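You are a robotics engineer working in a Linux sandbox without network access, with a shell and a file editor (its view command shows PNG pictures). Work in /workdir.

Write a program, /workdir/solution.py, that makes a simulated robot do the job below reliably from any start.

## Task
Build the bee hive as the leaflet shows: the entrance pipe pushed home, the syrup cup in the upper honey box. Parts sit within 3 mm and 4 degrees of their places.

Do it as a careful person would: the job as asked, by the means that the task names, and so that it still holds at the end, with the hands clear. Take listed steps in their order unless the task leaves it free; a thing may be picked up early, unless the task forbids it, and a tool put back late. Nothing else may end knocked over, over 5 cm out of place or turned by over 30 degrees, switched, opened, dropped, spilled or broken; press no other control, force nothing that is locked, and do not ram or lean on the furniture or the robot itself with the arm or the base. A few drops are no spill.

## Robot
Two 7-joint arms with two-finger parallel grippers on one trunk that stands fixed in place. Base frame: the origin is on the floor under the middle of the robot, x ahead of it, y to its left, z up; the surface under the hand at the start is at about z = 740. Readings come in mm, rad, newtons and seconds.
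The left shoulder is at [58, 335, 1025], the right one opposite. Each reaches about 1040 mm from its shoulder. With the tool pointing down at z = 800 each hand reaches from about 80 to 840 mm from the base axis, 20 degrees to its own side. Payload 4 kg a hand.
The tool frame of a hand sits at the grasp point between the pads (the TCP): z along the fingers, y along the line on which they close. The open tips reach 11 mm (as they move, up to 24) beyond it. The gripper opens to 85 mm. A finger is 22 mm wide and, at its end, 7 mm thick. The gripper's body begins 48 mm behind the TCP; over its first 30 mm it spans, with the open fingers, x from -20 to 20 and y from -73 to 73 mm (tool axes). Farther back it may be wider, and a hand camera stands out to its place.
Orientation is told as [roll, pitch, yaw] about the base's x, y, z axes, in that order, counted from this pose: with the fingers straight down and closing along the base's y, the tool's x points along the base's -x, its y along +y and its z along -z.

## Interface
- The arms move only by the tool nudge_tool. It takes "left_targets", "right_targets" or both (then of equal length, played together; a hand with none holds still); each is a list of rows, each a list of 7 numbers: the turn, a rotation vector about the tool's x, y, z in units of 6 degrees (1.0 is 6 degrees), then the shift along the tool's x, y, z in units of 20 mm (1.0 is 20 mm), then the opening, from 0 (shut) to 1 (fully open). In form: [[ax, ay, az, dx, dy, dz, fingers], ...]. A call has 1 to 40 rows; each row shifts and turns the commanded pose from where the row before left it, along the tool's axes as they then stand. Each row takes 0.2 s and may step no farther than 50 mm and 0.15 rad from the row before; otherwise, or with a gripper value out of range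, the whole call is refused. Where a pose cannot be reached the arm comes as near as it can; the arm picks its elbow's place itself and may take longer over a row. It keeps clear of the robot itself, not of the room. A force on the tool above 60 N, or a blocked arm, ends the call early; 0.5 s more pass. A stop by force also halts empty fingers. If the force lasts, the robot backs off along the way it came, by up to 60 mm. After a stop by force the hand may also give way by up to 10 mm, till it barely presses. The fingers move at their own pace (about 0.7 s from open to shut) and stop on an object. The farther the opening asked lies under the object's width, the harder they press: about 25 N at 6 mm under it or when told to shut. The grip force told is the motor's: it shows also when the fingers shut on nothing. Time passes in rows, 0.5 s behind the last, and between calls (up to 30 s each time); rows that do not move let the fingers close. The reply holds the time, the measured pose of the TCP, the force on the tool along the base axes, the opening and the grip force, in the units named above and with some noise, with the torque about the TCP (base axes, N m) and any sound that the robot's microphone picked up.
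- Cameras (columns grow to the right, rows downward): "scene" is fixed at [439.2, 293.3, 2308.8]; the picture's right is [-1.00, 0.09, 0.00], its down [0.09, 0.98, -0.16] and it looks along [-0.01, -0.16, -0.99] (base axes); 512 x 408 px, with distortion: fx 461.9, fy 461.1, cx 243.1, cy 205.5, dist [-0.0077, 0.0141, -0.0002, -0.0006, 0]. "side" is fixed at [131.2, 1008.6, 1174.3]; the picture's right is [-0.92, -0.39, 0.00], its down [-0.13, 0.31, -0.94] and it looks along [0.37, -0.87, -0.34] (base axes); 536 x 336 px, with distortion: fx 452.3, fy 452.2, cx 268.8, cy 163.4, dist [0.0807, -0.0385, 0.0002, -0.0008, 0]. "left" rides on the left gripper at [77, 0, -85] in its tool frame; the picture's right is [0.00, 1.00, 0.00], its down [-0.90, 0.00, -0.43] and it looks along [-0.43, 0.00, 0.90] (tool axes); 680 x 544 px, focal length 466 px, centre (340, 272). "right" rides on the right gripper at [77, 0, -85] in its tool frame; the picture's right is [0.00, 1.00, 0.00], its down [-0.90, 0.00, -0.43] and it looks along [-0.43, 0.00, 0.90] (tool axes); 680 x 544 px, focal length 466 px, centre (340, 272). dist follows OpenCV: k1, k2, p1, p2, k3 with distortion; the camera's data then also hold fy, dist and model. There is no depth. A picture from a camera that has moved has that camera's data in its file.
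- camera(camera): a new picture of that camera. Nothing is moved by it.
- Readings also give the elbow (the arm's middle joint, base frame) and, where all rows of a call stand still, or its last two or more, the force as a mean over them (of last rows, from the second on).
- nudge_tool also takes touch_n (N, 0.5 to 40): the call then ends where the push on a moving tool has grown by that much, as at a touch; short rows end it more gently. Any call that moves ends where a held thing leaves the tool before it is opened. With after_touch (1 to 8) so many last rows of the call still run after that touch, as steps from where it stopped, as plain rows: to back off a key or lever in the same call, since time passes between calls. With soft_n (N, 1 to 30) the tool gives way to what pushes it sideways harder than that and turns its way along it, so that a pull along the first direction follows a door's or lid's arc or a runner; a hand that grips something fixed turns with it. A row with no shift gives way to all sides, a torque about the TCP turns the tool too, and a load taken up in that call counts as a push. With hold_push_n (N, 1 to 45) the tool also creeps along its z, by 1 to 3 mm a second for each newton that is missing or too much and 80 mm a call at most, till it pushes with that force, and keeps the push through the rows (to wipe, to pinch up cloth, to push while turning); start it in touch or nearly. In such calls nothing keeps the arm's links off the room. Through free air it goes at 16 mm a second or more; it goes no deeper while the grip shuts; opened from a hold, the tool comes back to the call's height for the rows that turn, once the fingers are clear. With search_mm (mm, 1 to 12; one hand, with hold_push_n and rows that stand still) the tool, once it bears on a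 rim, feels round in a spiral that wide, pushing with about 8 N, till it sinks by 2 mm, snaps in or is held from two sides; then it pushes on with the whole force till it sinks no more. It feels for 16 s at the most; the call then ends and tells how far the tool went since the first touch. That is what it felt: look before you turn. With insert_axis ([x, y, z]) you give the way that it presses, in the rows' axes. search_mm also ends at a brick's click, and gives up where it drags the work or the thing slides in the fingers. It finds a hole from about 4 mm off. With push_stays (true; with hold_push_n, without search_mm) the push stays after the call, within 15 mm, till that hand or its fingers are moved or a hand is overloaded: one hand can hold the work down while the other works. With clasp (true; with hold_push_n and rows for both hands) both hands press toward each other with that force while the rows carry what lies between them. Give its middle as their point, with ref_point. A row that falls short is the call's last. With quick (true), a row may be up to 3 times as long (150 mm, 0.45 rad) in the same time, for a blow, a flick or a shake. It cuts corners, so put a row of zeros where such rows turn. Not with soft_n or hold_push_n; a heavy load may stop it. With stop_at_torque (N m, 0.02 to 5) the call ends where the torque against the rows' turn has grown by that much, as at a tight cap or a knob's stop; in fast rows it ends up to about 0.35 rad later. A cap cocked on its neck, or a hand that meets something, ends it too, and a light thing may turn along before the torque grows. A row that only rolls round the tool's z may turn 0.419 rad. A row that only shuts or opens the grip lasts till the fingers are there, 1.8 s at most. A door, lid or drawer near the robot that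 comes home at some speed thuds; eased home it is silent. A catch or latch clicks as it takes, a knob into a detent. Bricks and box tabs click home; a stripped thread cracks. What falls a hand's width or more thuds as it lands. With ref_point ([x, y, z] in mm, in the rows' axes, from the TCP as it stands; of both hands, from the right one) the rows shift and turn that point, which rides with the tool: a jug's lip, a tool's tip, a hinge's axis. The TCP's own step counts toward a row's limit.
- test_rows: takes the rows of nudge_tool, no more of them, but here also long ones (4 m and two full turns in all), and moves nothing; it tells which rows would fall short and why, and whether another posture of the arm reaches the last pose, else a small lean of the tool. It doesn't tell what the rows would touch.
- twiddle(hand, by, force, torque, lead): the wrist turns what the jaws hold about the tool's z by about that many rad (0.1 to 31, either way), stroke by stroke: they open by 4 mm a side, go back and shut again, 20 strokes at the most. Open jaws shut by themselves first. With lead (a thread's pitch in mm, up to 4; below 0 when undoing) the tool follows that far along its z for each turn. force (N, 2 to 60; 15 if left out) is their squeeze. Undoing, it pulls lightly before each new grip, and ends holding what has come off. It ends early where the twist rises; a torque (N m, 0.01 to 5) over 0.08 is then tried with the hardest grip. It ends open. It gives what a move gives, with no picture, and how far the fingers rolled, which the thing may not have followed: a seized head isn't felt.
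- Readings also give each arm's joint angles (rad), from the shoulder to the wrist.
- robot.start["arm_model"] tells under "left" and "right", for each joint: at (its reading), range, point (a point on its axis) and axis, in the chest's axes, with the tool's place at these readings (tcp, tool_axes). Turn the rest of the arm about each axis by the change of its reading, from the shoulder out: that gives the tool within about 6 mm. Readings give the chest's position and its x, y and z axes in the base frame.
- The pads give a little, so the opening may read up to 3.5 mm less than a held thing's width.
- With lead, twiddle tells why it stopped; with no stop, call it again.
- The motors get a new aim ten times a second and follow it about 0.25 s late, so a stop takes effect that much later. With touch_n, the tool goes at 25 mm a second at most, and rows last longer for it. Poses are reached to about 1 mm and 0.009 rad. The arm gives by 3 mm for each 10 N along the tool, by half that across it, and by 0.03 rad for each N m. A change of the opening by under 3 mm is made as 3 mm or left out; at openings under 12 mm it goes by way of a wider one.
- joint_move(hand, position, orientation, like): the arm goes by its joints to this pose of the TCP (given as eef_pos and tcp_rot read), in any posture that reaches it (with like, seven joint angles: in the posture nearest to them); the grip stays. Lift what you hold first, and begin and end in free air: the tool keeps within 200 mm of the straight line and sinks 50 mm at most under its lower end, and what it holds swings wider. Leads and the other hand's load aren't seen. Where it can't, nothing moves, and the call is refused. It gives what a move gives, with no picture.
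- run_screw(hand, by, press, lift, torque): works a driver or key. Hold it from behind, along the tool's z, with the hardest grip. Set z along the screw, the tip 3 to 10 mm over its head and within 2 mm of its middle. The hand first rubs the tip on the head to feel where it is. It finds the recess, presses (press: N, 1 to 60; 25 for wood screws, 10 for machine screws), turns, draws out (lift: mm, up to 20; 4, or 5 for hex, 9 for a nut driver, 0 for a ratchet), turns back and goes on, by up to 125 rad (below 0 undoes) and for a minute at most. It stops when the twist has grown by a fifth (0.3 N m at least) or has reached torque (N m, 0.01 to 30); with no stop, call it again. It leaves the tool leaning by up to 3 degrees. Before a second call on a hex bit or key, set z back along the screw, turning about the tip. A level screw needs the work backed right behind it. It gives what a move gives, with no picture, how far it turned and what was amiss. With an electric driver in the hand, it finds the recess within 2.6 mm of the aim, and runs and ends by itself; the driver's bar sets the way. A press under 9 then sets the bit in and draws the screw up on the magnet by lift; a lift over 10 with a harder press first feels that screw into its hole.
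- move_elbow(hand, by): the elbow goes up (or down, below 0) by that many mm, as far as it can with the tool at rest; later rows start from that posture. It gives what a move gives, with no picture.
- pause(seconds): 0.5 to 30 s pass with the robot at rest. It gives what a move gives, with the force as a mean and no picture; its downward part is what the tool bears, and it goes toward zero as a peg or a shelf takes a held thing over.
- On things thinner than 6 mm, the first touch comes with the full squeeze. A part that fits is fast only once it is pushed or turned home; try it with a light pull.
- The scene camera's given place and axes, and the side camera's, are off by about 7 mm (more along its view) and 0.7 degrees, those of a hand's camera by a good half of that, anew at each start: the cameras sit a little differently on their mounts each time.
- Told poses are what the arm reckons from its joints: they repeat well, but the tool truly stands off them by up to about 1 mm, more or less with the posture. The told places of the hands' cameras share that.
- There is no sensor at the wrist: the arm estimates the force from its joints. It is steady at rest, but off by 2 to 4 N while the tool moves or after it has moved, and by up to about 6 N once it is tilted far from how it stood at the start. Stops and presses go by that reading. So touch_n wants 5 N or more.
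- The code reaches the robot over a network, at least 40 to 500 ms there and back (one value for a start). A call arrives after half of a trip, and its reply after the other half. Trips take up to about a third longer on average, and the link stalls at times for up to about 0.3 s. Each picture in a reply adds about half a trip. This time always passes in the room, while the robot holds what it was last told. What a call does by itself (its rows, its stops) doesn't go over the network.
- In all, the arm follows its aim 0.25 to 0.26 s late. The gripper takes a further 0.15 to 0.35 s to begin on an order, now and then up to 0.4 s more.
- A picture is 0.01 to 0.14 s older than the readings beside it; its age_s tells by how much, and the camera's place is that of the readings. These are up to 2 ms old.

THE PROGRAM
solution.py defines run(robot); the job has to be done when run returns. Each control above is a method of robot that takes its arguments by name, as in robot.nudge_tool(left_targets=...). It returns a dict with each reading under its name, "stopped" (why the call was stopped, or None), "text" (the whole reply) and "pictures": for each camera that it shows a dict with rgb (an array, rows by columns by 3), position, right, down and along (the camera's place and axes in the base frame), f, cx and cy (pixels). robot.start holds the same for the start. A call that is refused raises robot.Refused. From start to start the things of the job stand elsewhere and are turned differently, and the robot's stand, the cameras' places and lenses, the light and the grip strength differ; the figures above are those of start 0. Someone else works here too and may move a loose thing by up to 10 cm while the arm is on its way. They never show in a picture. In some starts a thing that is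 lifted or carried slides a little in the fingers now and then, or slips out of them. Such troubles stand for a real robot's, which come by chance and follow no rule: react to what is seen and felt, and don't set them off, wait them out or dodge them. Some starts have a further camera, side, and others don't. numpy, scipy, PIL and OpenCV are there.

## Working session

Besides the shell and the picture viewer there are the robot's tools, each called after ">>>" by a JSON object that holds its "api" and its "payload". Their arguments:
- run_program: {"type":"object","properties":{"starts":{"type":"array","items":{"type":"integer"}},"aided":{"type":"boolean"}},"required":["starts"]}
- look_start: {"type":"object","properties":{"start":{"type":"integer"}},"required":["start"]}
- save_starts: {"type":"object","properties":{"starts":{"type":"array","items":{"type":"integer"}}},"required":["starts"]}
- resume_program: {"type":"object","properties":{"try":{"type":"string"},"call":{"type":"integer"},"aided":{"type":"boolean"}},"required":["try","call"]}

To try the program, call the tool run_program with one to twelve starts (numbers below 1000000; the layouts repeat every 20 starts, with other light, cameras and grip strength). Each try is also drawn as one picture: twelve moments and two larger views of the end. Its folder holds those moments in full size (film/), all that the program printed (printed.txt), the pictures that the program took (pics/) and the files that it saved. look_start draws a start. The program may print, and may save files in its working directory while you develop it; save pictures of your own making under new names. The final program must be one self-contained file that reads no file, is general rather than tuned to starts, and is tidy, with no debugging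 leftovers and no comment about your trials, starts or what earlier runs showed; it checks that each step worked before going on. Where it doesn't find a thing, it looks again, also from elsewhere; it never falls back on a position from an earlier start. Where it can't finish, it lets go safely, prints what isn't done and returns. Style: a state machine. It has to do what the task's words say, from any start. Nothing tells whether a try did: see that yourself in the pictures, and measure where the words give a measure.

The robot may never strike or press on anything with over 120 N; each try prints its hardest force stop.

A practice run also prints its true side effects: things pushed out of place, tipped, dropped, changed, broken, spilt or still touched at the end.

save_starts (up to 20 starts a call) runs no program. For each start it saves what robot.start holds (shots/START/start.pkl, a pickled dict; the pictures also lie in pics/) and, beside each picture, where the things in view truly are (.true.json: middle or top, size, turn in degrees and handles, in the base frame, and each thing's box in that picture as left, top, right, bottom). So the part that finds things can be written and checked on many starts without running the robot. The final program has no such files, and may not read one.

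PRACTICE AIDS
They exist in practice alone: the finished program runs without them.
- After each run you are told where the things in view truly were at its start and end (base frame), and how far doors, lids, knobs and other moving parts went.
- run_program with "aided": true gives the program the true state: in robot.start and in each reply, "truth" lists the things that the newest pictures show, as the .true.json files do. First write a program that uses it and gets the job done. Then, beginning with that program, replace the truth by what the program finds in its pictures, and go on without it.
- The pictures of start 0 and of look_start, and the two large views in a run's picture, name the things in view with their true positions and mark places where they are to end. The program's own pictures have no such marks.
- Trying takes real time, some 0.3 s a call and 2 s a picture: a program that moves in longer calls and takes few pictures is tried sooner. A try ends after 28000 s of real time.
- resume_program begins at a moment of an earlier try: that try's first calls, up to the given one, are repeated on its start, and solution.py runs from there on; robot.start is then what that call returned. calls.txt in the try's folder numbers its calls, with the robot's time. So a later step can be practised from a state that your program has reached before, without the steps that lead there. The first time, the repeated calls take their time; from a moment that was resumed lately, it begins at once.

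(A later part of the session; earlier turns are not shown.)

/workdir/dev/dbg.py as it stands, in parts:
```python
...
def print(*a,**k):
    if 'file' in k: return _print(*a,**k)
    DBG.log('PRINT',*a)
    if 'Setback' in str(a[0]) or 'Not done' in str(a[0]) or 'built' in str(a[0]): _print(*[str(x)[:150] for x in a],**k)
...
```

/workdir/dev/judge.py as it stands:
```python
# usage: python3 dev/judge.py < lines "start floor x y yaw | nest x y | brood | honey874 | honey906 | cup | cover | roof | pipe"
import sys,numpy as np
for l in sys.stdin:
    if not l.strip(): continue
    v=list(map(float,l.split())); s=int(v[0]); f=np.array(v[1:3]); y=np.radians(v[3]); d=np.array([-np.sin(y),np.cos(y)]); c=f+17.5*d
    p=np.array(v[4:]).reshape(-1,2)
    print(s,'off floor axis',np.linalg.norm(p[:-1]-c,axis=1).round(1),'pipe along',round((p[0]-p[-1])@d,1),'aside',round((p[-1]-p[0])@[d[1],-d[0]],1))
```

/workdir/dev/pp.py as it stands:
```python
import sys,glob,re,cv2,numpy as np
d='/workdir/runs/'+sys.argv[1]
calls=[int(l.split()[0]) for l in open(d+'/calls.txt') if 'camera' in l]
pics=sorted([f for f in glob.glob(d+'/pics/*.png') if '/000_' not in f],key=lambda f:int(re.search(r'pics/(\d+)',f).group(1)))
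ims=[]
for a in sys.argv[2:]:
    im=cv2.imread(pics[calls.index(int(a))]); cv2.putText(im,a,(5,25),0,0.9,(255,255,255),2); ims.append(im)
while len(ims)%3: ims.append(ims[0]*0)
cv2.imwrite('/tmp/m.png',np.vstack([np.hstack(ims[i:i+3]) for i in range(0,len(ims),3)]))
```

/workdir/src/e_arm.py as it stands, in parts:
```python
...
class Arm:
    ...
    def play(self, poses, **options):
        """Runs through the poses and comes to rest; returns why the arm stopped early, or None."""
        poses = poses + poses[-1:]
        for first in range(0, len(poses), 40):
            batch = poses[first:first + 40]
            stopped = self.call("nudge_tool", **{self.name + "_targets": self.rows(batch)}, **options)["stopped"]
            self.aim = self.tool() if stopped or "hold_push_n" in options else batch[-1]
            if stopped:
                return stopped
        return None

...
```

>>> {"api": "run_program", "payload": {"starts": [132,133,134,135,136,137,138,139,5150,60227,314169,820002]}}

```text
start 132: the program ran to its end; ended at 693 s after 324 calls; force stops 0; side effects: none; picture: runs/047_start132/film.png
truly, at the start (base frame, mm): hive floor middle [462.0, 82.0, 757.0], turned -92.0 degrees; nest box middle [319.0, 241.0, 771.0], turned -84.0 degrees; brood box middle [550.0, -97.0, 766.0], turned -84.0 degrees; honey box middle [370.0, -128.0, 762.0], turned 33.0 degrees; honey box middle [496.0, 276.0, 762.0], turned -62.0 degrees; syrup cup middle [288.0, 460.0, 752.0], turned 7.0 degrees; inner cover middle [632.0, 484.0, 750.0], turned -161.0 degrees; hive roof middle [462.0, -354.0, 772.0], turned 26.0 degrees; entrance pipe middle [319.0, -277.0, 752.0], turned 17.0 degrees; hive leaflet middle [781.0, 136.0, 873.0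], turned -86.0 degrees
truly, at the end (base frame, mm): hive floor middle [466.0, 81.0, 757.0], turned -92.0 degrees; nest box middle [483.0, 80.0, 793.0], turned -92.0 degrees; brood box middle [483.0, 81.0, 838.0], turned -92.0 degrees; honey box middle [484.0, 81.0, 906.0], turned -93.0 degrees; honey box middle [484.0, 81.0, 874.0], turned -93.0 degrees; syrup cup middle [484.0, 82.0, 900.0], turned 49.0 degrees; inner cover middle [484.0, 80.0, 926.0], turned -93.0 degrees; hive roof middle [483.0, 80.0, 952.0], turned -93.0 degrees; entrance pipe middle [418.0, 83.0, 785.0], turned -92.0 degrees
The nest box is in place.
The entrance pipe is home.
The brood box is in place.
The honey box is in place.
The honey box is in place.
The syrup cup is in place.
The inner cover is in place.
The roof is in place.
The hive is built.

start 133: the program ran to its end; ended at 618 s after 313 calls; force stops 0; side effects: none; picture: runs/047_start133/film.png
truly, at the start (base frame, mm): hive floor middle [433.0, -52.0, 757.0], turned -179.0 degrees; nest box middle [431.0, 129.0, 771.0], turned 91.0 degrees; brood box middle [626.0, -124.0, 766.0], turned -72.0 degrees; honey box middle [442.0, -238.0, 762.0], turned -107.0 degrees; honey box middle [627.0, 63.0, 762.0], turned -99.0 degrees; syrup cup middle [711.0, 255.0, 752.0], turned 105.0 degrees; inner cover middle [603.0, 409.0, 750.0], turned 81.0 degrees; hive roof middle [646.0, -461.0, 772.0], turned 173.0 degrees; entrance pipe middle [457.0, -366.0, 752.0], turned -25.0 degrees; hive leaflet middle [848.0, -56.0, 873.0], turned -95.0 degrees
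truly, at the end (base frame, mm): hive floor middle [433.0, -54.0, 757.0], turned -179.0 degrees; nest box middle [433.0, -71.0, 793.0], turned -179.0 degrees; brood box middle [433.0, -71.0, 838.0], turned -179.0 degrees; honey box middle [433.0, -71.0, 874.0], turned -179.0 degrees; honey box middle [432.0, -71.0, 906.0], turned -179.0 degrees; syrup cup middle [432.0, -71.0, 900.0], turned -28.0 degrees; inner cover middle [432.0, -71.0, 926.0], turned -179.0 degrees; hive roof middle [432.0, -70.0, 952.0], turned 1.0 degrees; entrance pipe middle [432.0, -7.0, 785.0], turned -179.0 degrees
The nest box is in place.
The entrance pipe is home.
The brood box is in place.
The honey box is in place.
The honey box is in place.
The syrup cup is in place.
The inner cover is in place.
The roof is in place.
The hive is built.

start 134: the program ran to its end; ended at 608 s after 312 calls; force stops 0; side effects: none; picture: runs/047_start134/film.png
truly, at the start (base frame, mm): hive floor middle [622.0, 40.0, 757.0], turned -111.0 degrees; nest box middle [559.0, 278.0, 771.0], turned 116.0 degrees; brood box middle [675.0, -181.0, 766.0], turned 104.0 degrees; honey box middle [503.0, -142.0, 762.0], turned -17.0 degrees; honey box middle [780.0, 227.0, 762.0], turned -109.0 degrees; syrup cup middle [717.0, 466.0, 752.0], turned 93.0 degrees; inner cover middle [845.0, 439.0, 750.0], turned -107.0 degrees; hive roof middle [601.0, -441.0, 772.0], turned -142.0 degrees; entrance pipe middle [460.0, -345.0, 752.0], turned 179.0 degrees
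truly, at the end (base frame, mm): hive floor middle [626.0, 38.0, 757.0], turned -111.0 degrees; nest box middle [643.0, 32.0, 793.0], turned -111.0 degrees; brood box middle [643.0, 32.0, 838.0], turned -111.0 degrees; honey box middle [643.0, 32.0, 874.0], turned -111.0 degrees; honey box middle [644.0, 31.0, 906.0], turned -111.0 degrees; syrup cup middle [644.0, 31.0, 900.0], turned 26.0 degrees; inner cover middle [645.0, 31.0, 926.0], turned -111.0 degrees; hive roof middle [644.0, 31.0, 952.0], turned -111.0 degrees; entrance pipe middle [583.0, 55.0, 785.0], turned -111.0 degrees
The nest box is in place.
The entrance pipe is home.
The brood box is in place.
The honey box is in place.
The honey box is in place.
The syrup cup is in place.
The inner cover is in place.
The roof is in place.
The hive is built.

start 135: the program ran to its end; ended at 573 s after 333 calls; force stops 0; side effects: none; picture: runs/047_start135/film.png
truly, at the start (base frame, mm): hive floor middle [501.0, -52.0, 757.0], turned -91.0 degrees; nest box middle [349.0, 161.0, 771.0], turned -84.0 degrees; brood box middle [558.0, -241.0, 766.0], turned -169.0 degrees; honey box middle [351.0, -270.0, 762.0], turned 179.0 degrees; honey box middle [542.0, 149.0, 762.0], turned -73.0 degrees; syrup cup middle [343.0, 318.0, 752.0], turned -44.0 degrees; inner cover middle [482.0, 402.0, 750.0], turned -102.0 degrees; hive roof middle [525.0, -489.0, 772.0], turned -102.0 degrees; entrance pipe middle [330.0, -107.0, 752.0], turned 125.0 degrees; hive leaflet middle [810.0, 12.0, 873.0], turned -70.0 degrees
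truly, at the end (base frame, mm): hive floor middle [504.0, -53.0, 757.0], turned -91.0 degrees; nest box middle [521.0, -53.0, 793.0], turned -91.0 degrees; brood box middle [522.0, -53.0, 838.0], turned -91.0 degrees; honey box middle [521.0, -53.0, 906.0], turned -91.0 degrees; honey box middle [522.0, -53.0, 874.0], turned -91.0 degrees; syrup cup middle [522.0, -53.0, 900.0], turned -161.0 degrees; inner cover middle [521.0, -54.0, 926.0], turned -91.0 degrees; hive roof middle [522.0, -53.0, 952.0], turned -90.0 degrees; entrance pipe middle [457.0, -51.0, 785.0], turned -91.0 degrees
The nest box is in place.
The entrance pipe is home.
The brood box is in place.
The honey box is in place.
The honey box is in place.
Setback: the left hand was stopped: stopped in row 10 (left hand): the held thing left the tool; the commanded pose is now the measured one
The syrup cup is in place.
The inner cover is in place.
The roof is in place.
The hive is built.

start 136: the program ran to its end; ended at 542 s after 322 calls; force stops 0; side effects: none; picture: runs/047_start136/film.png
truly, at the start (base frame, mm): hive floor middle [726.0, -53.0, 757.0], turned -85.0 degrees; nest box middle [500.0, 145.0, 771.0], turned 11.0 degrees; brood box middle [782.0, -228.0, 766.0], turned 141.0 degrees; honey box middle [563.0, -254.0, 762.0], turned -40.0 degrees; honey box middle [724.0, 204.0, 762.0], turned 67.0 degrees; syrup cup middle [434.0, 289.0, 752.0], turned -24.0 degrees; inner cover middle [658.0, 427.0, 750.0], turned -123.0 degrees; hive roof middle [671.0, -510.0, 772.0], turned -168.0 degrees; entrance pipe middle [532.0, -428.0, 752.0], turned 70.0 degrees
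truly, at the end (base frame, mm): hive floor middle [726.0, -53.0, 757.0], turned -85.0 degrees; nest box middle [743.0, -51.0, 793.0], turned -85.0 degrees; brood box middle [743.0, -52.0, 838.0], turned -85.0 degrees; honey box middle [744.0, -52.0, 906.0], turned -85.0 degrees; honey box middle [743.0, -52.0, 874.0], turned -85.0 degrees; syrup cup middle [744.0, -52.0, 900.0], turned -41.0 degrees; inner cover middle [744.0, -52.0, 926.0], turned -85.0 degrees; hive roof middle [743.0, -51.0, 952.0], turned -85.0 degrees; entrance pipe middle [679.0, -57.0, 785.0], turned -85.0 degrees
The nest box is in place.
The entrance pipe is home.
The brood box is in place.
The honey box is in place.
The honey box is in place.
The syrup cup is in place.
The inner cover is in place.
The roof is in place.
The hive is built.

start 137: the program ran to its end; ended at 562 s after 311 calls; force stops 0; side effects: none; picture: runs/047_start137/film.png
truly, at the start (base frame, mm): hive floor middle [511.0, -35.0, 757.0], turned 94.0 degrees; nest box middle [327.0, 198.0, 771.0], turned 87.0 degrees; brood box middle [488.0, -262.0, 766.0], turned -96.0 degrees; honey box middle [323.0, -217.0, 762.0], turned -84.0 degrees; honey box middle [562.0, 158.0, 762.0], turned -16.0 degrees; syrup cup middle [313.0, 65.0, 752.0], turned -27.0 degrees; inner cover middle [496.0, 372.0, 750.0], turned 118.0 degrees; hive roof middle [422.0, -487.0, 772.0], turned -110.0 degrees; entrance pipe middle [372.0, -90.0, 752.0], turned -32.0 degrees; hive leaflet middle [779.0, -80.0, 873.0], turned -102.0 degrees
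truly, at the end (base frame, mm): hive floor middle [510.0, -34.0, 757.0], turned 95.0 degrees; nest box middle [492.0, -35.0, 793.0], turned 95.0 degrees; brood box middle [493.0, -36.0, 838.0], turned 95.0 degrees; honey box middle [493.0, -35.0, 906.0], turned 95.0 degrees; honey box middle [493.0, -36.0, 874.0], turned 95.0 degrees; syrup cup middle [493.0, -35.0, 900.0], turned 89.0 degrees; inner cover middle [493.0, -35.0, 926.0], turned 95.0 degrees; hive roof middle [493.0, -35.0, 952.0], turned -85.0 degrees; entrance pipe middle [557.0, -29.0, 785.0], turned 95.0 degrees
The nest box is in place.
The entrance pipe is home.
The brood box is in place.
The honey box is in place.
The honey box is in place.
The syrup cup is in place.
The inner cover is in place.
The roof is in place.
The hive is built.

start 138: the program ran to its end; ended at 607 s after 341 calls; force stops 0; side effects: none; picture: runs/047_start138/film.png
truly, at the start (base frame, mm): hive floor middle [688.0, -15.0, 757.0], turned 168.0 degrees; nest box middle [513.0, 147.0, 771.0], turned -81.0 degrees; brood box middle [737.0, -240.0, 766.0], turned -177.0 degrees; honey box middle [524.0, -239.0, 762.0], turned 23.0 degrees; honey box middle [696.0, 170.0, 762.0], turned -96.0 degrees; syrup cup middle [528.0, 24.0, 752.0], turned 132.0 degrees; inner cover middle [648.0, 361.0, 750.0], turned 159.0 degrees; hive roof middle [641.0, -476.0, 772.0], turned 91.0 degrees; entrance pipe middle [486.0, -429.0, 752.0], turned 19.0 degrees
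truly, at the end (base frame, mm): hive floor middle [689.0, -18.0, 757.0], turned 168.0 degrees; nest box middle [685.0, -36.0, 793.0], turned 168.0 degrees; brood box middle [685.0, -35.0, 838.0], turned 167.0 degrees; honey box middle [684.0, -35.0, 906.0], turned 168.0 degrees; honey box middle [685.0, -36.0, 874.0], turned 167.0 degrees; syrup cup middle [685.0, -35.0, 900.0], turned 73.0 degrees; inner cover middle [685.0, -36.0, 926.0], turned 168.0 degrees; hive roof middle [685.0, -35.0, 952.0], turned 167.0 degrees; entrance pipe middle [700.0, 27.0, 785.0], turned 168.0 degrees
The nest box is in place.
The entrance pipe is home.
The brood box is in place.
The honey box is in place.
The honey box is in place.
The syrup cup is in place.
The inner cover is in place.
The roof is in place.
The hive is built.

start 139: the program ran to its end; ended at 690 s after 381 calls; force stops 0; side effects: none; picture: runs/047_start139/film.png
truly, at the start (base frame, mm): hive floor middle [493.0, 45.0, 757.0], turned 6.0 degrees; nest box middle [480.0, 255.0, 771.0], turned 176.0 degrees; brood box middle [672.0, -72.0, 766.0], turned 177.0 degrees; honey box middle [473.0, -157.0, 762.0], turned 61.0 degrees; honey box middle [691.0, 148.0, 762.0], turned 6.0 degrees; syrup cup middle [471.0, 394.0, 752.0], turned 144.0 degrees; inner cover middle [684.0, 436.0, 750.0], turned -121.0 degrees; hive roof middle [707.0, -354.0, 772.0], turned 96.0 degrees; entrance pipe middle [414.0, -317.0, 752.0], turned 153.0 degrees
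truly, at the end (base frame, mm): hive floor middle [493.0, 48.0, 757.0], turned 6.0 degrees; nest box middle [492.0, 66.0, 793.0], turned 7.0 degrees; brood box middle [492.0, 66.0, 838.0], turned 7.0 degrees; honey box middle [492.0, 66.0, 874.0], turned 7.0 degrees; honey box middle [492.0, 65.0, 906.0], turned 7.0 degrees; syrup cup middle [493.0, 66.0, 900.0], turned 171.0 degrees; inner cover middle [493.0, 66.0, 926.0], turned 7.0 degrees; hive roof middle [493.0, 65.0, 952.0], turned -173.0 degrees; entrance pipe middle [500.0, 2.0, 785.0], turned 7.0 degrees
The nest box is in place.
The entrance pipe is home.
The brood box is in place.
The honey box is in place.
The honey box is in place.
Setback: the left hand was stopped: stopped in row 4 (left hand): the held thing left the tool; the commanded pose is now the measured one
The syrup cup is in place.
The inner cover is in place.
Setback: the right hand was stopped: stopped in row 12 (right hand): the held thing left the tool; the commanded pose is now the measured one
Setback: the right hand was stopped: stopped in row 5 (right hand): the held thing left the tool; the commanded pose is now the measured one
The roof is in place.
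The hive is built.

start 5150: the program ran to its end; ended at 624 s after 361 calls; force stops 0; side effects: none; picture: runs/047_start5150/film.png
truly, at the start (base frame, mm): hive floor middle [525.0, -37.0, 757.0], turned -97.0 degrees; nest box middle [509.0, 197.0, 771.0], turned -177.0 degrees; brood box middle [734.0, -81.0, 766.0], turned -92.0 degrees; honey box middle [553.0, -254.0, 762.0], turned -136.0 degrees; honey box middle [711.0, 185.0, 762.0], turned -52.0 degrees; syrup cup middle [444.0, 356.0, 752.0], turned -111.0 degrees; inner cover middle [693.0, 396.0, 750.0], turned -55.0 degrees; hive roof middle [775.0, -459.0, 772.0], turned 161.0 degrees; entrance pipe middle [488.0, -453.0, 752.0], turned 49.0 degrees
truly, at the end (base frame, mm): hive floor middle [526.0, -36.0, 757.0], turned -97.0 degrees; nest box middle [543.0, -38.0, 793.0], turned -97.0 degrees; brood box middle [543.0, -38.0, 838.0], turned -97.0 degrees; honey box middle [543.0, -39.0, 874.0], turned -97.0 degrees; honey box middle [543.0, -39.0, 906.0], turned -97.0 degrees; syrup cup middle [543.0, -39.0, 900.0], turned 132.0 degrees; inner cover middle [542.0, -39.0, 926.0], turned -98.0 degrees; hive roof middle [543.0, -39.0, 952.0], turned 83.0 degrees; entrance pipe middle [479.0, -30.0, 785.0], turned -97.0 degrees
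Setback: the nest box is not where it was
Setback: the left hand does not follow
The nest box is in place.
The entrance pipe is home.
The brood box is in place.
The honey box is in place.
The honey box is in place.
The syrup cup is in place.
The inner cover is in place.
The roof is in place.
The hive is built.

start 60227: the program ran to its end; ended at 889 s after 466 calls; force stops 0; side effects: none; picture: runs/047_start60227/film.png
truly, at the start (base frame, mm): hive floor middle [508.0, 141.0, 757.0], turned -85.0 degrees; nest box middle [384.0, 323.0, 771.0], turned 171.0 degrees; brood box middle [589.0, -59.0, 766.0], turned -121.0 degrees; honey box middle [411.0, -52.0, 762.0], turned -178.0 degrees; honey box middle [575.0, 324.0, 762.0], turned -69.0 degrees; syrup cup middle [432.0, 475.0, 752.0], turned -115.0 degrees; inner cover middle [650.0, 591.0, 750.0], turned 63.0 degrees; hive roof middle [581.0, -305.0, 772.0], turned -162.0 degrees; entrance pipe middle [410.0, -250.0, 752.0], turned -13.0 degrees; hive leaflet middle [839.0, 235.0, 873.0], turned -102.0 degrees
truly, at the end (base frame, mm): hive floor middle [518.0, 136.0, 757.0], turned -89.0 degrees; nest box middle [535.0, 137.0, 793.0], turned -89.0 degrees; brood box middle [535.0, 137.0, 838.0], turned -89.0 degrees; honey box middle [536.0, 138.0, 906.0], turned -88.0 degrees; honey box middle [536.0, 137.0, 874.0], turned -88.0 degrees; syrup cup middle [537.0, 138.0, 900.0], turned -156.0 degrees; inner cover middle [537.0, 139.0, 926.0], turned -88.0 degrees; hive roof middle [536.0, 139.0, 952.0], turned 91.0 degrees; entrance pipe middle [469.0, 135.0, 785.0], turned -87.0 degrees
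The nest box is in place.
The entrance pipe is home.
Setback: the left hand does not follow
Setback: the left hand was stopped: stopped in row 7 (left hand): the held thing left the tool; the commanded pose is now the measured one
The brood box is in place.
The honey box is in place.
The honey box is in place.
Setback: the left hand was stopped: stopped in row 12 (left hand): the held thing left the tool; the commanded pose is now the measured one
Setback: the left hand was stopped: stopped in row 11 (left hand): the held thing left the tool; the commanded pose is now the measured one
The syrup cup is in place.
The inner cover is in place.
The roof is in place.
Not done: the entrance pipe is not quite home.

start 314169: the program ran to its end; ended at 677 s after 316 calls; force stops 0; side effects: none; picture: runs/047_start314169/film.png
truly, at the start (base frame, mm): hive floor middle [432.0, -25.0, 757.0], turned 94.0 degrees; nest box middle [388.0, 138.0, 771.0], turned -91.0 degrees; brood box middle [526.0, -197.0, 766.0], turned -94.0 degrees; honey box middle [343.0, -217.0, 762.0], turned 126.0 degrees; honey box middle [559.0, 147.0, 762.0], turned 2.0 degrees; syrup cup middle [496.0, 275.0, 752.0], turned 85.0 degrees; inner cover middle [480.0, 444.0, 750.0], turned -62.0 degrees; hive roof middle [454.0, -418.0, 772.0], turned -10.0 degrees; entrance pipe middle [324.0, -427.0, 752.0], turned 31.0 degrees; hive leaflet middle [764.0, -73.0, 873.0], turned -100.0 degrees
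truly, at the end (base frame, mm): hive floor middle [428.0, -26.0, 757.0], turned 94.0 degrees; nest box middle [411.0, -28.0, 793.0], turned 94.0 degrees; brood box middle [411.0, -28.0, 838.0], turned 94.0 degrees; honey box middle [411.0, -29.0, 874.0], turned 94.0 degrees; honey box middle [411.0, -28.0, 906.0], turned 93.0 degrees; syrup cup middle [412.0, -29.0, 900.0], turned -47.0 degrees; inner cover middle [412.0, -29.0, 926.0], turned 93.0 degrees; hive roof middle [411.0, -27.0, 952.0], turned 94.0 degrees; entrance pipe middle [475.0, -23.0, 785.0], turned 94.0 degrees
The nest box is in place.
The entrance pipe is home.
The brood box is in place.
The honey box is in place.
The honey box is in place.
The syrup cup is in place.
The inner cover is in place.
The roof is in place.
The hive is built.

start 820002: the program ran to its end; ended at 636 s after 314 calls; force stops 0; side effects: none; picture: runs/047_start820002/film.png
truly, at the start (base frame, mm): hive floor middle [431.0, -12.0, 757.0], turned -81.0 degrees; nest box middle [401.0, 165.0, 771.0], turned -173.0 degrees; brood box middle [556.0, -207.0, 766.0], turned -14.0 degrees; honey box middle [389.0, -228.0, 762.0], turned -84.0 degrees; honey box middle [579.0, 220.0, 762.0], turned -170.0 degrees; syrup cup middle [283.0, 194.0, 752.0], turned 29.0 degrees; inner cover middle [539.0, 395.0, 750.0], turned -153.0 degrees; hive roof middle [546.0, -446.0, 772.0], turned 90.0 degrees; entrance pipe middle [373.0, -372.0, 752.0], turned 72.0 degrees; hive leaflet middle [804.0, 6.0, 873.0], turned -92.0 degrees
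truly, at the end (base frame, mm): hive floor middle [437.0, -10.0, 757.0], turned -82.0 degrees; nest box middle [454.0, -7.0, 793.0], turned -82.0 degrees; brood box middle [454.0, -7.0, 838.0], turned -82.0 degrees; honey box middle [454.0, -8.0, 874.0], turned -82.0 degrees; honey box middle [454.0, -8.0, 906.0], turned -82.0 degrees; syrup cup middle [455.0, -8.0, 900.0], turned 107.0 degrees; inner cover middle [455.0, -8.0, 926.0], turned -82.0 degrees; hive roof middle [455.0, -8.0, 952.0], turned 98.0 degrees; entrance pipe middle [391.0, -16.0, 785.0], turned -82.0 degrees
The nest box is in place.
The entrance pipe is home.
The brood box is in place.
The honey box is in place.
The honey box is in place.
The syrup cup is in place.
The inner cover is in place.
The roof is in place.
The hive is built.
```

```bash
cd /workdir && python3 dev/judge.py <<'E'
132 466 81 -92 483 80 483 81 484 81 484 81 484 82 484 80 483 80 418 83
133 433 -54 -179 433 -71 433 -71 433 -71 432 -71 432 -71 432 -71 432 -70 432 -7
134 626 38 -111 643 32 643 32 643 32 644 31 644 31 645 31 644 31 583 55
135 504 -53 -91 521 -53 522 -53 522 -53 521 -53 522 -53 521 -54 522 -53 457 -51
136 726 -53 -85 743 -51 743 -52 743 -52 744 -52 744 -52 744 -52 743 -51 679 -57
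137 510 -34 95 492 -35 493 -36 493 -36 493 -35 493 -35 493 -35 493 -35 557 -29
138 689 -18 168 685 -36 685 -35 685 -36 684 -35 685 -35 685 -36 685 -35 700 27
139 493 48 6 492 66 492 66 492 66 492 65 493 66 493 66 493 65 500 2
5150 526 -36 -97 543 -38 543 -38 543 -39 543 -39 543 -39 542 -39 543 -39 479 -30
60227 518 136 -89 535 137 535 137 536 137 536 138 537 138 537 139 536 139 469 135
314169 428 -26 94 411 -28 411 -28 411 -29 411 -28 412 -29 412 -29 411 -27 475 -23
820002 437 -10 -82 454 -7 454 -7 454 -8 454 -8 455 -8 455 -8 455 -8 391 -16
E
cat src/e_arm.py; sed -n 60,260p runs/047_start60227/calls.txt | cut -c1-170 | awk '{printf "%s | ",$0} END{print ""}' | sed 's/nudge_tool/n/g; s/ s / /g'
```

```text
132 off floor axis [0.6 0.8 0.8 0.8 1.7 0.6 0.6] pipe along 65.1 aside -0.7
133 off floor axis [0.6 0.6 0.6 1.4 1.4 1.4 2. ] pipe along 64.0 aside -0.1
134 off floor axis [0.7 0.7 0.7 1.8 1.8 2.8 1.8] pipe along 64.3 aside 0.0
135 off floor axis [0.6 0.6 0.6 0.6 0.6 0.9 0.6] pipe along 64.0 aside -0.9
136 off floor axis [0.6 0.7 0.7 0.8 0.8 0.8 0.6] pipe along 64.3 aside 0.4
137 off floor axis [0.8 0.6 0.6 0.7 0.7 0.7 0.7] pipe along 65.3 aside 0.3
138 off floor axis [1.  0.4 1.  1.4 0.4 1.  0.4] pipe along 64.7 aside -1.6
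139 off floor axis [1.  1.  1.  0.9 1.9 1.9 1.9] pipe along 64.5 aside 1.3
5150 off floor axis [0.4 0.4 0.9 0.9 0.9 1.6 0.9] pipe along 64.5 aside -0.1
60227 off floor axis [0.9 0.9 0.9 1.8 2.3 3.1 2.7] pipe along 66.0 aside 0.8
314169 off floor axis [0.9 0.9 1.8 0.9 2.3 2.3 0.5] pipe along 64.2 aside 0.5
820002 off floor axis [0.7 0.7 0.5 0.5 0.8 0.8 0.8] pipe along 63.6 aside 0.1
# ---------------------------------------------------------------- arms

DOWN = turn(np.pi * Y)
OPEN = 85.0
UPPER_ARM, FOREARM, WRIST_TO_TCP = 420.8, 314.3, 309.5
CAMERA_AT, SIGHT = np.array([77.0, 0, -85.0]), np.array([-np.sin(16 * DEG), 0, np.cos(16 * DEG)])


class Setback(Exception):
    """A step did not go as planned."""


class Shortfall(Setback):
    """A hand came only near its place, which may do for a picture."""


def tool_pose(position, heading, lean=0.0):
    """A tool that points down with its camera toward heading, its wrist leaning away from the camera."""
    return upright(*position, heading + np.pi) @ turn(lean * Y) @ DOWN


def viewing_pose(target, distance, heading, lean):
    """A tool pose that has the target in the part of the picture that the fingers leave free."""
    return tool_pose(target, heading, lean) @ shift(*-(CAMERA_AT + distance * SIGHT))


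def raised(matrix, height):
    return shift(z=height) @ matrix


def split(tool):
    """The tool's orientation as the camera's heading and a swing out of the vertical."""
    level = tool @ inverse(DOWN)
    heading = yaw_of(level) + np.pi
    return heading, Rotation.from_matrix((turn((np.pi - heading) * Z) @ level)[:3, :3]).as_rotvec()


def between(start, end, pitch=40.0, long_way=False):
    """Tool poses from start (left out) to end, along a straight line."""
    (heading, swing), (end_heading, end_swing) = split(start), split(end)
    roll = wrap(end_heading - heading)
    roll -= 2 * np.pi * np.sign(roll) * long_way
    first, last = start[:3, 3], end[:3, 3]
    count = int(np.ceil(max(norm(last - first) / pitch, (abs(roll) + norm(end_swing - swing)) / 0.13, 1)))
    return [upright(*(first + k * (last - first)), heading + k * roll + np.pi)
            @ turn(swing + k * (end_swing - swing)) @ DOWN for k in np.arange(1, count + 1) / count]


def hand_skin(opening):
    return np.vstack([finger_shape(round(opening)).skin, WRIST.skin])


class Arm:
    """One arm with its gripper and hand camera. aim is the pose that it was last told to take."""

    def __init__(self, robot, reading, name):
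        self.robot, self.reading, self.name, self.side = robot, reading, name, 1 if name == "left" else -1
        chest = pose(reading["chest position"], np.array(reading["chest axes"]).T)
        self.shoulder = carry(chest, reading["arm_model"][name]["point"][1])
        self.aim, self.opening, self.bias = self.tool(), OPEN, np.zeros(6)
        self.mount, self.table_tint = np.zeros(6), None
        self.stalls = 0         # how many moves in a row have fallen short
        self.rest = tool_pose((330, self.side * 430, TABLE_Z + 350), self.side * 20 * DEG)

    def call(self, control, **arguments):
        reply = getattr(self.robot, control)(**arguments)
        self.reading.update(reply)
        DBG.reply(self, control, reply)  #dbg
        return reply

    def tool(self):
        rotation = Rotation.from_euler("xyz", self.reading[self.name + "_tcp_rot"]).as_matrix()
        return pose(self.reading[self.name + "_eef_pos"], rotation) @ DOWN

    def gap(self):
        return float(self.reading[self.name + "_finger_gap"])

    def force(self):
        return np.array(self.reading[self.name + "_force"], float)

    def fingers(self):
        return finger_shape(int(np.clip(round(self.gap()), 0, OPEN))), self.tool()

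    def look(self, hiders=()):
        picture = self.call("camera", camera=self.name)["pictures"][self.name]
        return View(picture, self.name, self.mount, [self.fingers(), *hiders], self.table_tint)

    def posture(self, tool):
        """The elbow, the wrist, the wrist's bend and its roll with the elbow up and a little outward."""
        wrist = tool[:3, 3] - WRIST_TO_TCP * tool[:3, 2]
        span, along = norm(wrist - self.shoulder), unit(wrist - self.shoulder)
        up = unit(Z - along[2] * along)
        out = 0.96 * up + 0.28 * self.side * unit(np.array([-along[1], along[0], 0]))
        ahead = np.clip((UPPER_ARM ** 2 - FOREARM ** 2 + span ** 2) / (2 * span), -UPPER_ARM, UPPER_ARM)
        elbow = self.shoulder + ahead * along + np.sqrt(UPPER_ARM ** 2 - ahead ** 2) * out
        forearm = unit(wrist - elbow) @ tool[:3, :3]
        return elbow, wrist, np.arccos(forearm[2]), np.arctan2(forearm[1], forearm[0])

    def strain(self, tool):
        """How near the pose brings the arm to its limits: 0 is easy, over 1 is out of reach."""
        _, wrist, bend, roll = self.posture(tool)
        span = norm(wrist - self.shoulder)
        return max(0, (span - 640) / 80, (360 - span) / 80, (bend - 1.7) / 0.25, (0.55 - bend) / 0.3,
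                   (abs(roll) - 2.2) / 0.6)

    def balls(self, tool):
        """Middles and radii of balls that cover the hand and the forearm."""
        elbow, wrist, _, _ = self.posture(tool)
        hand = carry(tool, [(0, 0, 0), (0, 35, -50), (0, -35, -50), (70, 0, -95)])
        links = np.vstack([np.linspace(carry(tool, -95 * Z), wrist, 6), np.linspace(wrist, elbow, 7)])
        return np.vstack([hand, links]), np.array([32, 40, 40, 42] + [50] * len(links))

    def distance(self, tool, other, other_tool):
        """The room between this arm and the other one."""
        (mine, my_radii), (theirs, their_radii) = self.balls(tool), other.balls(other_tool)
        return (np.linalg.norm(mine[:, None] - theirs, axis=-1) - my_radii[:, None] - their_radii).min()

    def way(self, start, end, pitch=40.0):
        """Poses from start to end, rolling the way round that keeps the wrist off its stop."""
        poses = between(start, end, pitch)
        if len(poses) > 3 and np.abs(np.unwrap([self.posture(tool)[3] for tool in [start] + poses])).max() > np.pi:
            return between(start, end, pitch, long_way=True)
        return poses

    def route(self, corners, skin, bodies, lowest):
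        """Poses that go up, along the corners and down, keeping the skin (tool frame) over bodies and lowest."""
        poses, heights = corners[:1], []
        for start, end in zip(corners, corners[1:]):
            poses += self.way(start, end, 25.0)
        for tool in poses:
            points = carry(tool, skin)
            needed = np.maximum(surface(points, bodies, 18.0) + 20, lowest)
            heights.append(tool[2, 3] + max(0, (needed - points[:, 2]).max()))
        inner = np.array(heights)
        inner[1:-1] = ndimage.maximum_filter1d(inner, 3)[1:-1]
        steps = np.abs(np.arange(len(poses))[:, None] - np.arange(len(poses)))
        heights = np.maximum((inner - 25.0 * steps).max(1), np.minimum(np.maximum.accumulate(inner),
                                                                       np.maximum.accumulate(inner[::-1])[::-1]))
        return [raised(tool, height - tool[2, 3]) for tool, height in zip(poses, heights)] + corners[-1:]

    def rows(self, poses):
        return [[*map(float, step[3:] / (6 * DEG)), *map(float, step[:3] / 20), self.opening / OPEN]
                for step in map(step_between, [self.aim] + poses[:-1], poses)]

    def play(self, poses, **options):
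        """Runs through the poses and comes to rest; returns why the arm stopped early, or None."""
        poses = poses + poses[-1:]
        for first in range(0, len(poses), 40):
            batch = poses[first:first + 40]
            stopped = self.call("nudge_tool", **{self.name + "_targets": self.rows(batch)}, **options)["stopped"]
            self.aim = self.tool() if stopped or "hold_push_n" in options else batch[-1]
            if stopped:
                return stopped
        return None

    def move(self, *waypoints, pitch=40.0, **options):
        poses = [self.aim]
        for waypoint in waypoints:
            if norm(step_between(poses[-1], waypoint)) > 1e-3:
                poses += between(poses[-1], waypoint, pitch)
        return self.play(poses[1:] or poses, **options)

    def on_aim(self, slack=1.0):
        """Whether the hand stands at its aim; if not, the aim is taken back to where it stands."""
        miss = step_between(self.tool(), self.aim)
        if norm(miss[:3]) < 5 * slack and norm(miss[3:]) < 0.03 * slack:
            return True
        DBG.log(self.reading["text"].split("elbow")[1 + (self.side < 0)][:300], self.reading[self.name + "_joint angles"])  #dbg
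        self.aim, self.bias, self.stalls = self.tool(), np.zeros(6), self.stalls + 1
        return False

    def go(self, *waypoints, pitch=40.0):
        """Moves through free air and makes sure that the hand arrived."""
        for points in (waypoints, waypoints[-1:]):
            stopped = self.move(*points, pitch=pitch)
            if stopped:
                raise Setback(f"the {self.name} hand was stopped: {stopped}")
            if self.on_aim():
                self.bias, self.stalls = np.zeros(6), 0
                return
        raise Shortfall(f"the {self.name} hand falls short of its place")

    def creep(self, *goals, touch=12, learn=True):
        """Moves slowly from goal to goal, learning how far the arm stands off its aim; returns whether it touched."""
        for goal in goals:
            if self.move(nudged(goal, self.bias), pitch=4.0, touch_n=touch):
                return True
            if not self.on_aim(2.5):
                raise Shortfall(f"the {self.name} hand does not follow")
            if learn:
                self.bias = self.bias + 0.7 * step_between(self.tool(), goal)
        return False

    def set_fingers(self, opening):
        if opening != self.opening:
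            self.opening = float(opening)
            self.play([self.aim])

    def stuck(self):
        return self.stalls > 2

    def straighten(self):
        """Unwinds the arm if it is stuck, or if its shoulder has swung over backward and will soon meet its stop."""
        first, second = self.reading[self.name + "_joint angles"][:2]
        if self.stuck() or second < -0.5 or abs(first) > 2:
            DBG.log("straighten", self.name, first, second, self.stalls)  #dbg
            self.unwind()

    def unwind(self):
        """Rises and goes to the place of rest by the joints, into the posture with the elbow up."""
        self.move(raised(self.aim, max(0, self.rest[2, 3] - self.aim[2, 3])))
        self.on_aim()
        _, wrist, bend, roll = self.posture(self.rest)
        bearing = np.arctan2(*(wrist - self.shoulder)[1::-1])
        angles = Rotation.from_matrix((self.rest @ inverse(DOWN))[:3, :3]).as_euler("xyz")
        self.call("joint_move", hand=self.name, position=self.rest[:3, 3].tolist(), orientation=angles.tolist(),
                  like=[float(q) for q in (-self.side * bearing - 0.2, 0.3, -0.3, 1.6, 0.1, bend, -self.side * roll)])
        self.aim, self.bias, self.stalls = self.tool(), np.zeros(6), 0


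60 146.3 n | 61 148.0 n | 62 149.2 n | 63 151.3 n | 64 151.5 camera | 65 156.5 n | 66 162.0 n | 67 162.2 camera | 68 168.9 n | 69 169.1 camera | 70 170.5 test_rows | 71 172.6 n | 72 172.8 camera | 73 174.9 n | 74 176.6 n | 75 178.1 n | 76 179.8 n | 77 180.9 n | 78 182.4 n | 79 183.8 n | 80 184.0 camera | 81 193.0 n | 82 196.7 n | 83 201.4 n | 84 201.7 camera | 85 203.5 n | 86 205.5 n | 87 207.0 n | 88 208.5 n | 89 209.6 n | 90 210.7 n | 91 210.9 camera | 92 213.7 n | 93 215.2 n | 94 215.4 camera | 95 216.8 n | 96 217.9 n | 97 219.2 n | 98 220.8 n | 99 222.3 n | 100 223.6 n | 101 224.9 n | 102 226.2 n | 103 227.6 n | 104 228.9 n | 105 230.2 n | 106 231.5 n | 107 232.8 n | 108 234.2 n | 109 235.5 n | 110 236.8 n | 111 238.3 n | 112 239.4 n | 113 241.0 n | 114 242.7 n | 115 243.8 n | 116 245.3 n | 117 247.1 n | 118 253.9 n | 119 255.1 n | 120 256.9 n | 121 257.1 camera | 122 264.6 n | 123 268.6 n | 124 268.8 camera | 125 271.6 n | 126 271.8 camera | 127 272.2 test_rows | 128 274.4 n | 129 274.6 camera | 130 276.7 n | 131 278.6 n | 132 280.3 n | 133 282.0 n | 134 283.1 n | 135 284.7 n | 136 286.0 n | 137 286.2 camera | 138 290.1 n | 139 290.3 camera | 140 292.2 n | 141 293.8 n | 142 295.1 n | 143 296.7 n | 144 297.8 n | 145 299.1 n | 146 300.4 n | 147 306.3 n | 148 307.4 n | 149 307.7 camera | 150 309.9 n | 151 311.6 n | 152 313.3 n | 153 314.4 n | 154 316.4 n | 155 318.1 n | 156 324.1 n | 157 329.0 n | 158 329.2 camera | 159 334.4 n | 160 338.4 n | 161 338.6 camera | 162 341.6 n | 163 341.8 camera | 164 342.4 test_rows | 165 344.5 n | 166 344.7 camera | 167 346.8 n | 168 348.5 n | 169 350.0 n | 170 351.7 n | 171 352.9 n | 172 354.4 n | 173 355.7 n | 174 355.9 camera | 175 358.2 n | 176 359.9 n | 177 361.7 n | 178 362.8 n | 179 365.0 n | 180 365.2 camera | 181 368.3 n | 182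 368.6 camera | 183 372.6 n | 184 372.8 camera | 185 375.6 n | 186 375.8 camera | 187 376.3 test_rows | 188 382.8 n | 189 383.1 camera | 190 385.2 n | 191 386.9 n | 192 388.4 n | 193 390.1 n | 194 391.3 n | 195 392.8 n | 196 394.1 n | 197 394.3 camera | 198 397.9 n | 199 398.1 camera | 200 400.0 n | 201 401.5 n | 202 402.8 n | 203 404.4 n | 204 405.5 n | 205 406.6 n | 206 407.9 n | 207 409.0 n | 208 410.6 n | 209 412.3 n | 210 413.4 n | 211 415.6 n | 212 415.8 camera | 213 424.9 n | 214 425.8 n | 215 426.0 camera | 216 430.6 n | 217 430.8 camera | 218 433.8 n | 219 434.1 camera | 220 434.5 test_rows | 221 436.7 n | 222 436.9 camera | 223 439.0 n | 224 440.7 n | 225 442.2 n | 226 443.9 n | 227 445.1 n | 228 446.6 n | 229 447.9 n | 230 448.1 camera | 231 452.0 n | 232 452.2 camera | 233 453.9 n | 234 455.4 n | 235 456.7 n | 236 458.3 n | 237 459.4 n | 238 460.5 n | 239 461.8 n | 240 462.9 n | 241 464.5 n | 242 466.2 n | 243 467.3 n | 244 469.4 n | 245 469.7 camera | 246 473.3 n | 247 473.6 camera | 248 477.3 n | 249 477.5 camera | 250 481.3 n | 251 481.5 camera | 252 482.1 test_rows | 253 484.2 n | 254 484.4 camera | 255 486.5 n | 256 488.4 n | 257 490.2 n | 258 491.7 n | 259 492.8 n | 260 494.3 n | 
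```

```bash
cd /workdir && python3 dev/pp.py 047_start60227 121 139 149 158 161 180 199 212 215
```

```text
(no output)
```

View /tmp/m.png

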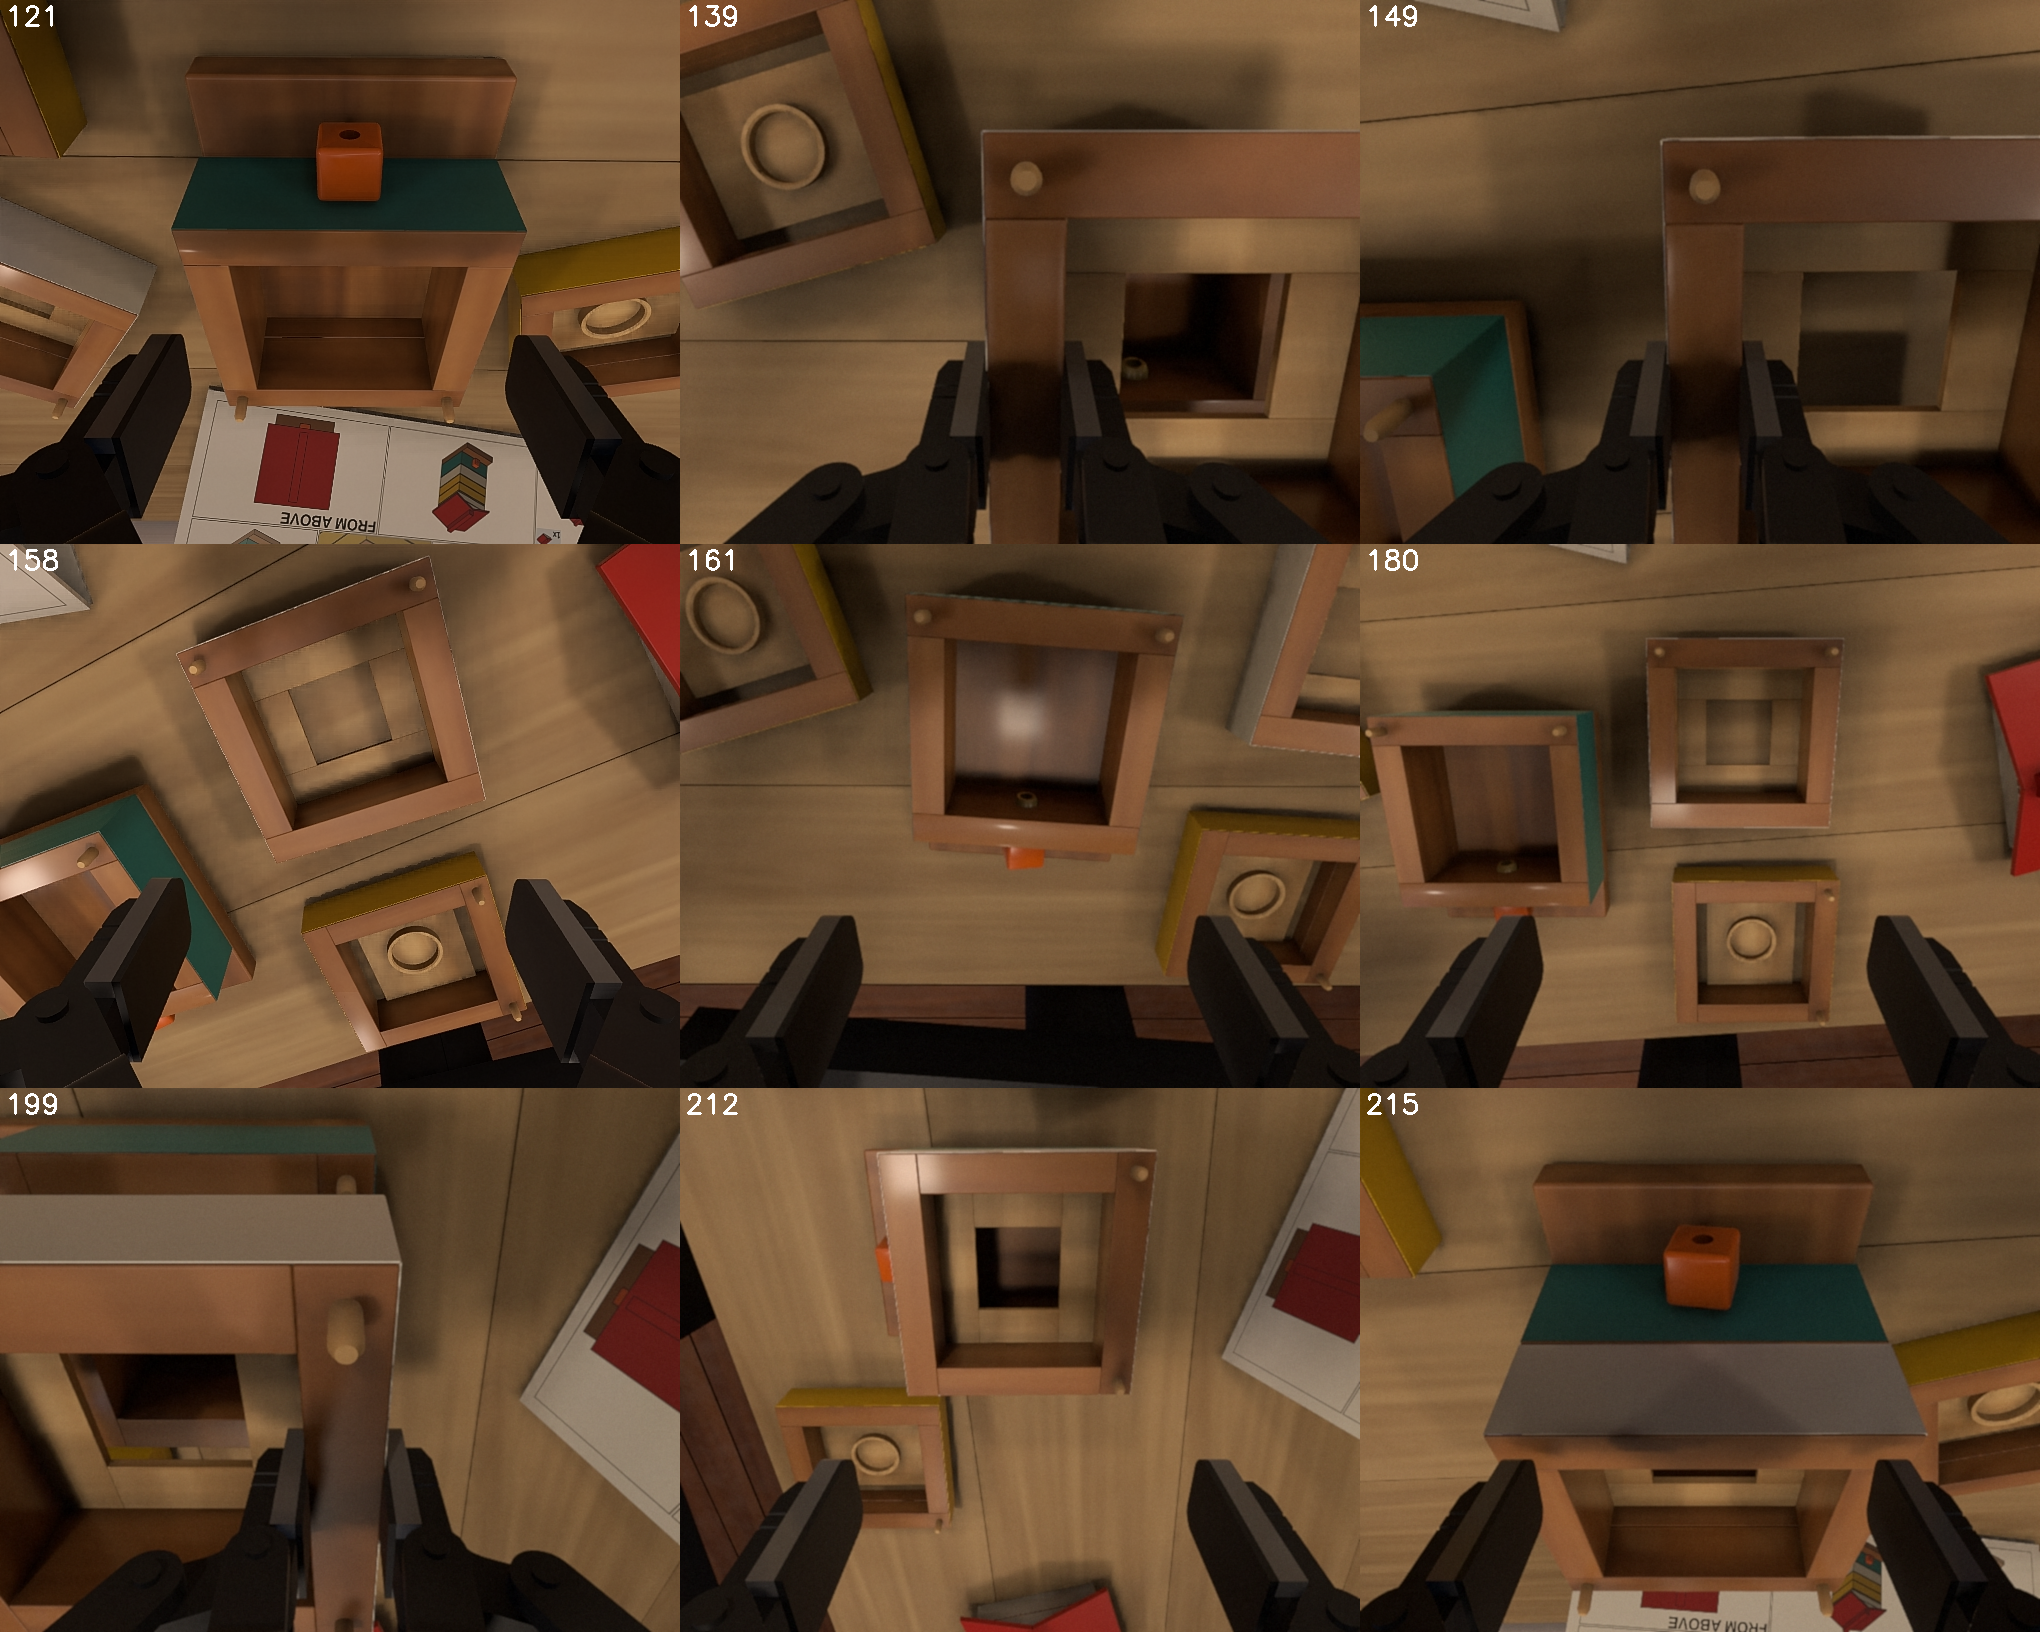

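```bash
cd /workdir && cat > solution.py <<'E'
def run(robot):
    s = robot.start
    print({k: s[k] for k in s if k.startswith("left") or k in ("stopped", "t")})
    print(s["text"][-700:])
E
sed -n 30,110p runs/047_start5150/calls.txt | cut -c1-170 | awk '{printf "%s | ",$0} END{print ""}' | sed 's/nudge_tool/n/g; s/ s / /g'
```

```text
30 66.1 n | 31 66.2 camera | 32 69.2 n | 33 69.3 camera | 34 72.6 n | 35 104.6 n | 36 104.7 camera | 37 107.8 n | 38 107.9 camera | 39 108.2 test_rows | 40 110.2 n | 41 110.3 camera | 42 111.5 n | 43 113.2 n | 44 113.3 camera | 45 115.0 n | 46 115.1 camera | 47 118.9 n | 48 119.0 camera | 49 122.5 n | 50 122.6 camera | 51 122.9 test_rows | 52 124.9 n | 53 125.0 camera | 54 126.9 n | 55 128.5 n | 56 129.9 n | 57 131.5 n | 58 132.5 n | 59 133.8 n | 60 135.0 n | 61 135.1 camera | 62 140.2 n | 63 140.3 camera | 64 141.6 n | 65 143.0 n | 66 144.2 n | 67 145.6 n | 68 146.6 n | 69 147.8 n | 70 149.2 n | 71 155.7 n | 72 156.7 n | 73 156.7 camera | 74 158.4 n | 75 160.0 n | 76 161.6 n | 77 162.6 n | 78 164.8 n | 79 166.4 n | 80 167.4 n | 81 169.4 n | 82 169.5 camera | 83 172.9 n | 84 173.0 camera | 85 176.3 n | 86 176.4 camera | 87 176.7 test_rows | 88 178.7 n | 89 178.8 camera | 90 180.7 n | 91 182.4 n | 92 184.0 n | 93 185.6 n | 94 186.6 n | 95 188.0 n | 96 189.2 n | 97 189.3 camera | 98 193.4 n | 99 193.6 camera | 100 195.2 n | 101 196.7 n | 102 197.8 n | 103 199.2 n | 104 200.2 n | 105 201.2 n | 106 202.4 n | 107 203.4 n | 108 204.8 n | 109 206.5 n | 110 207.6 n | 
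```

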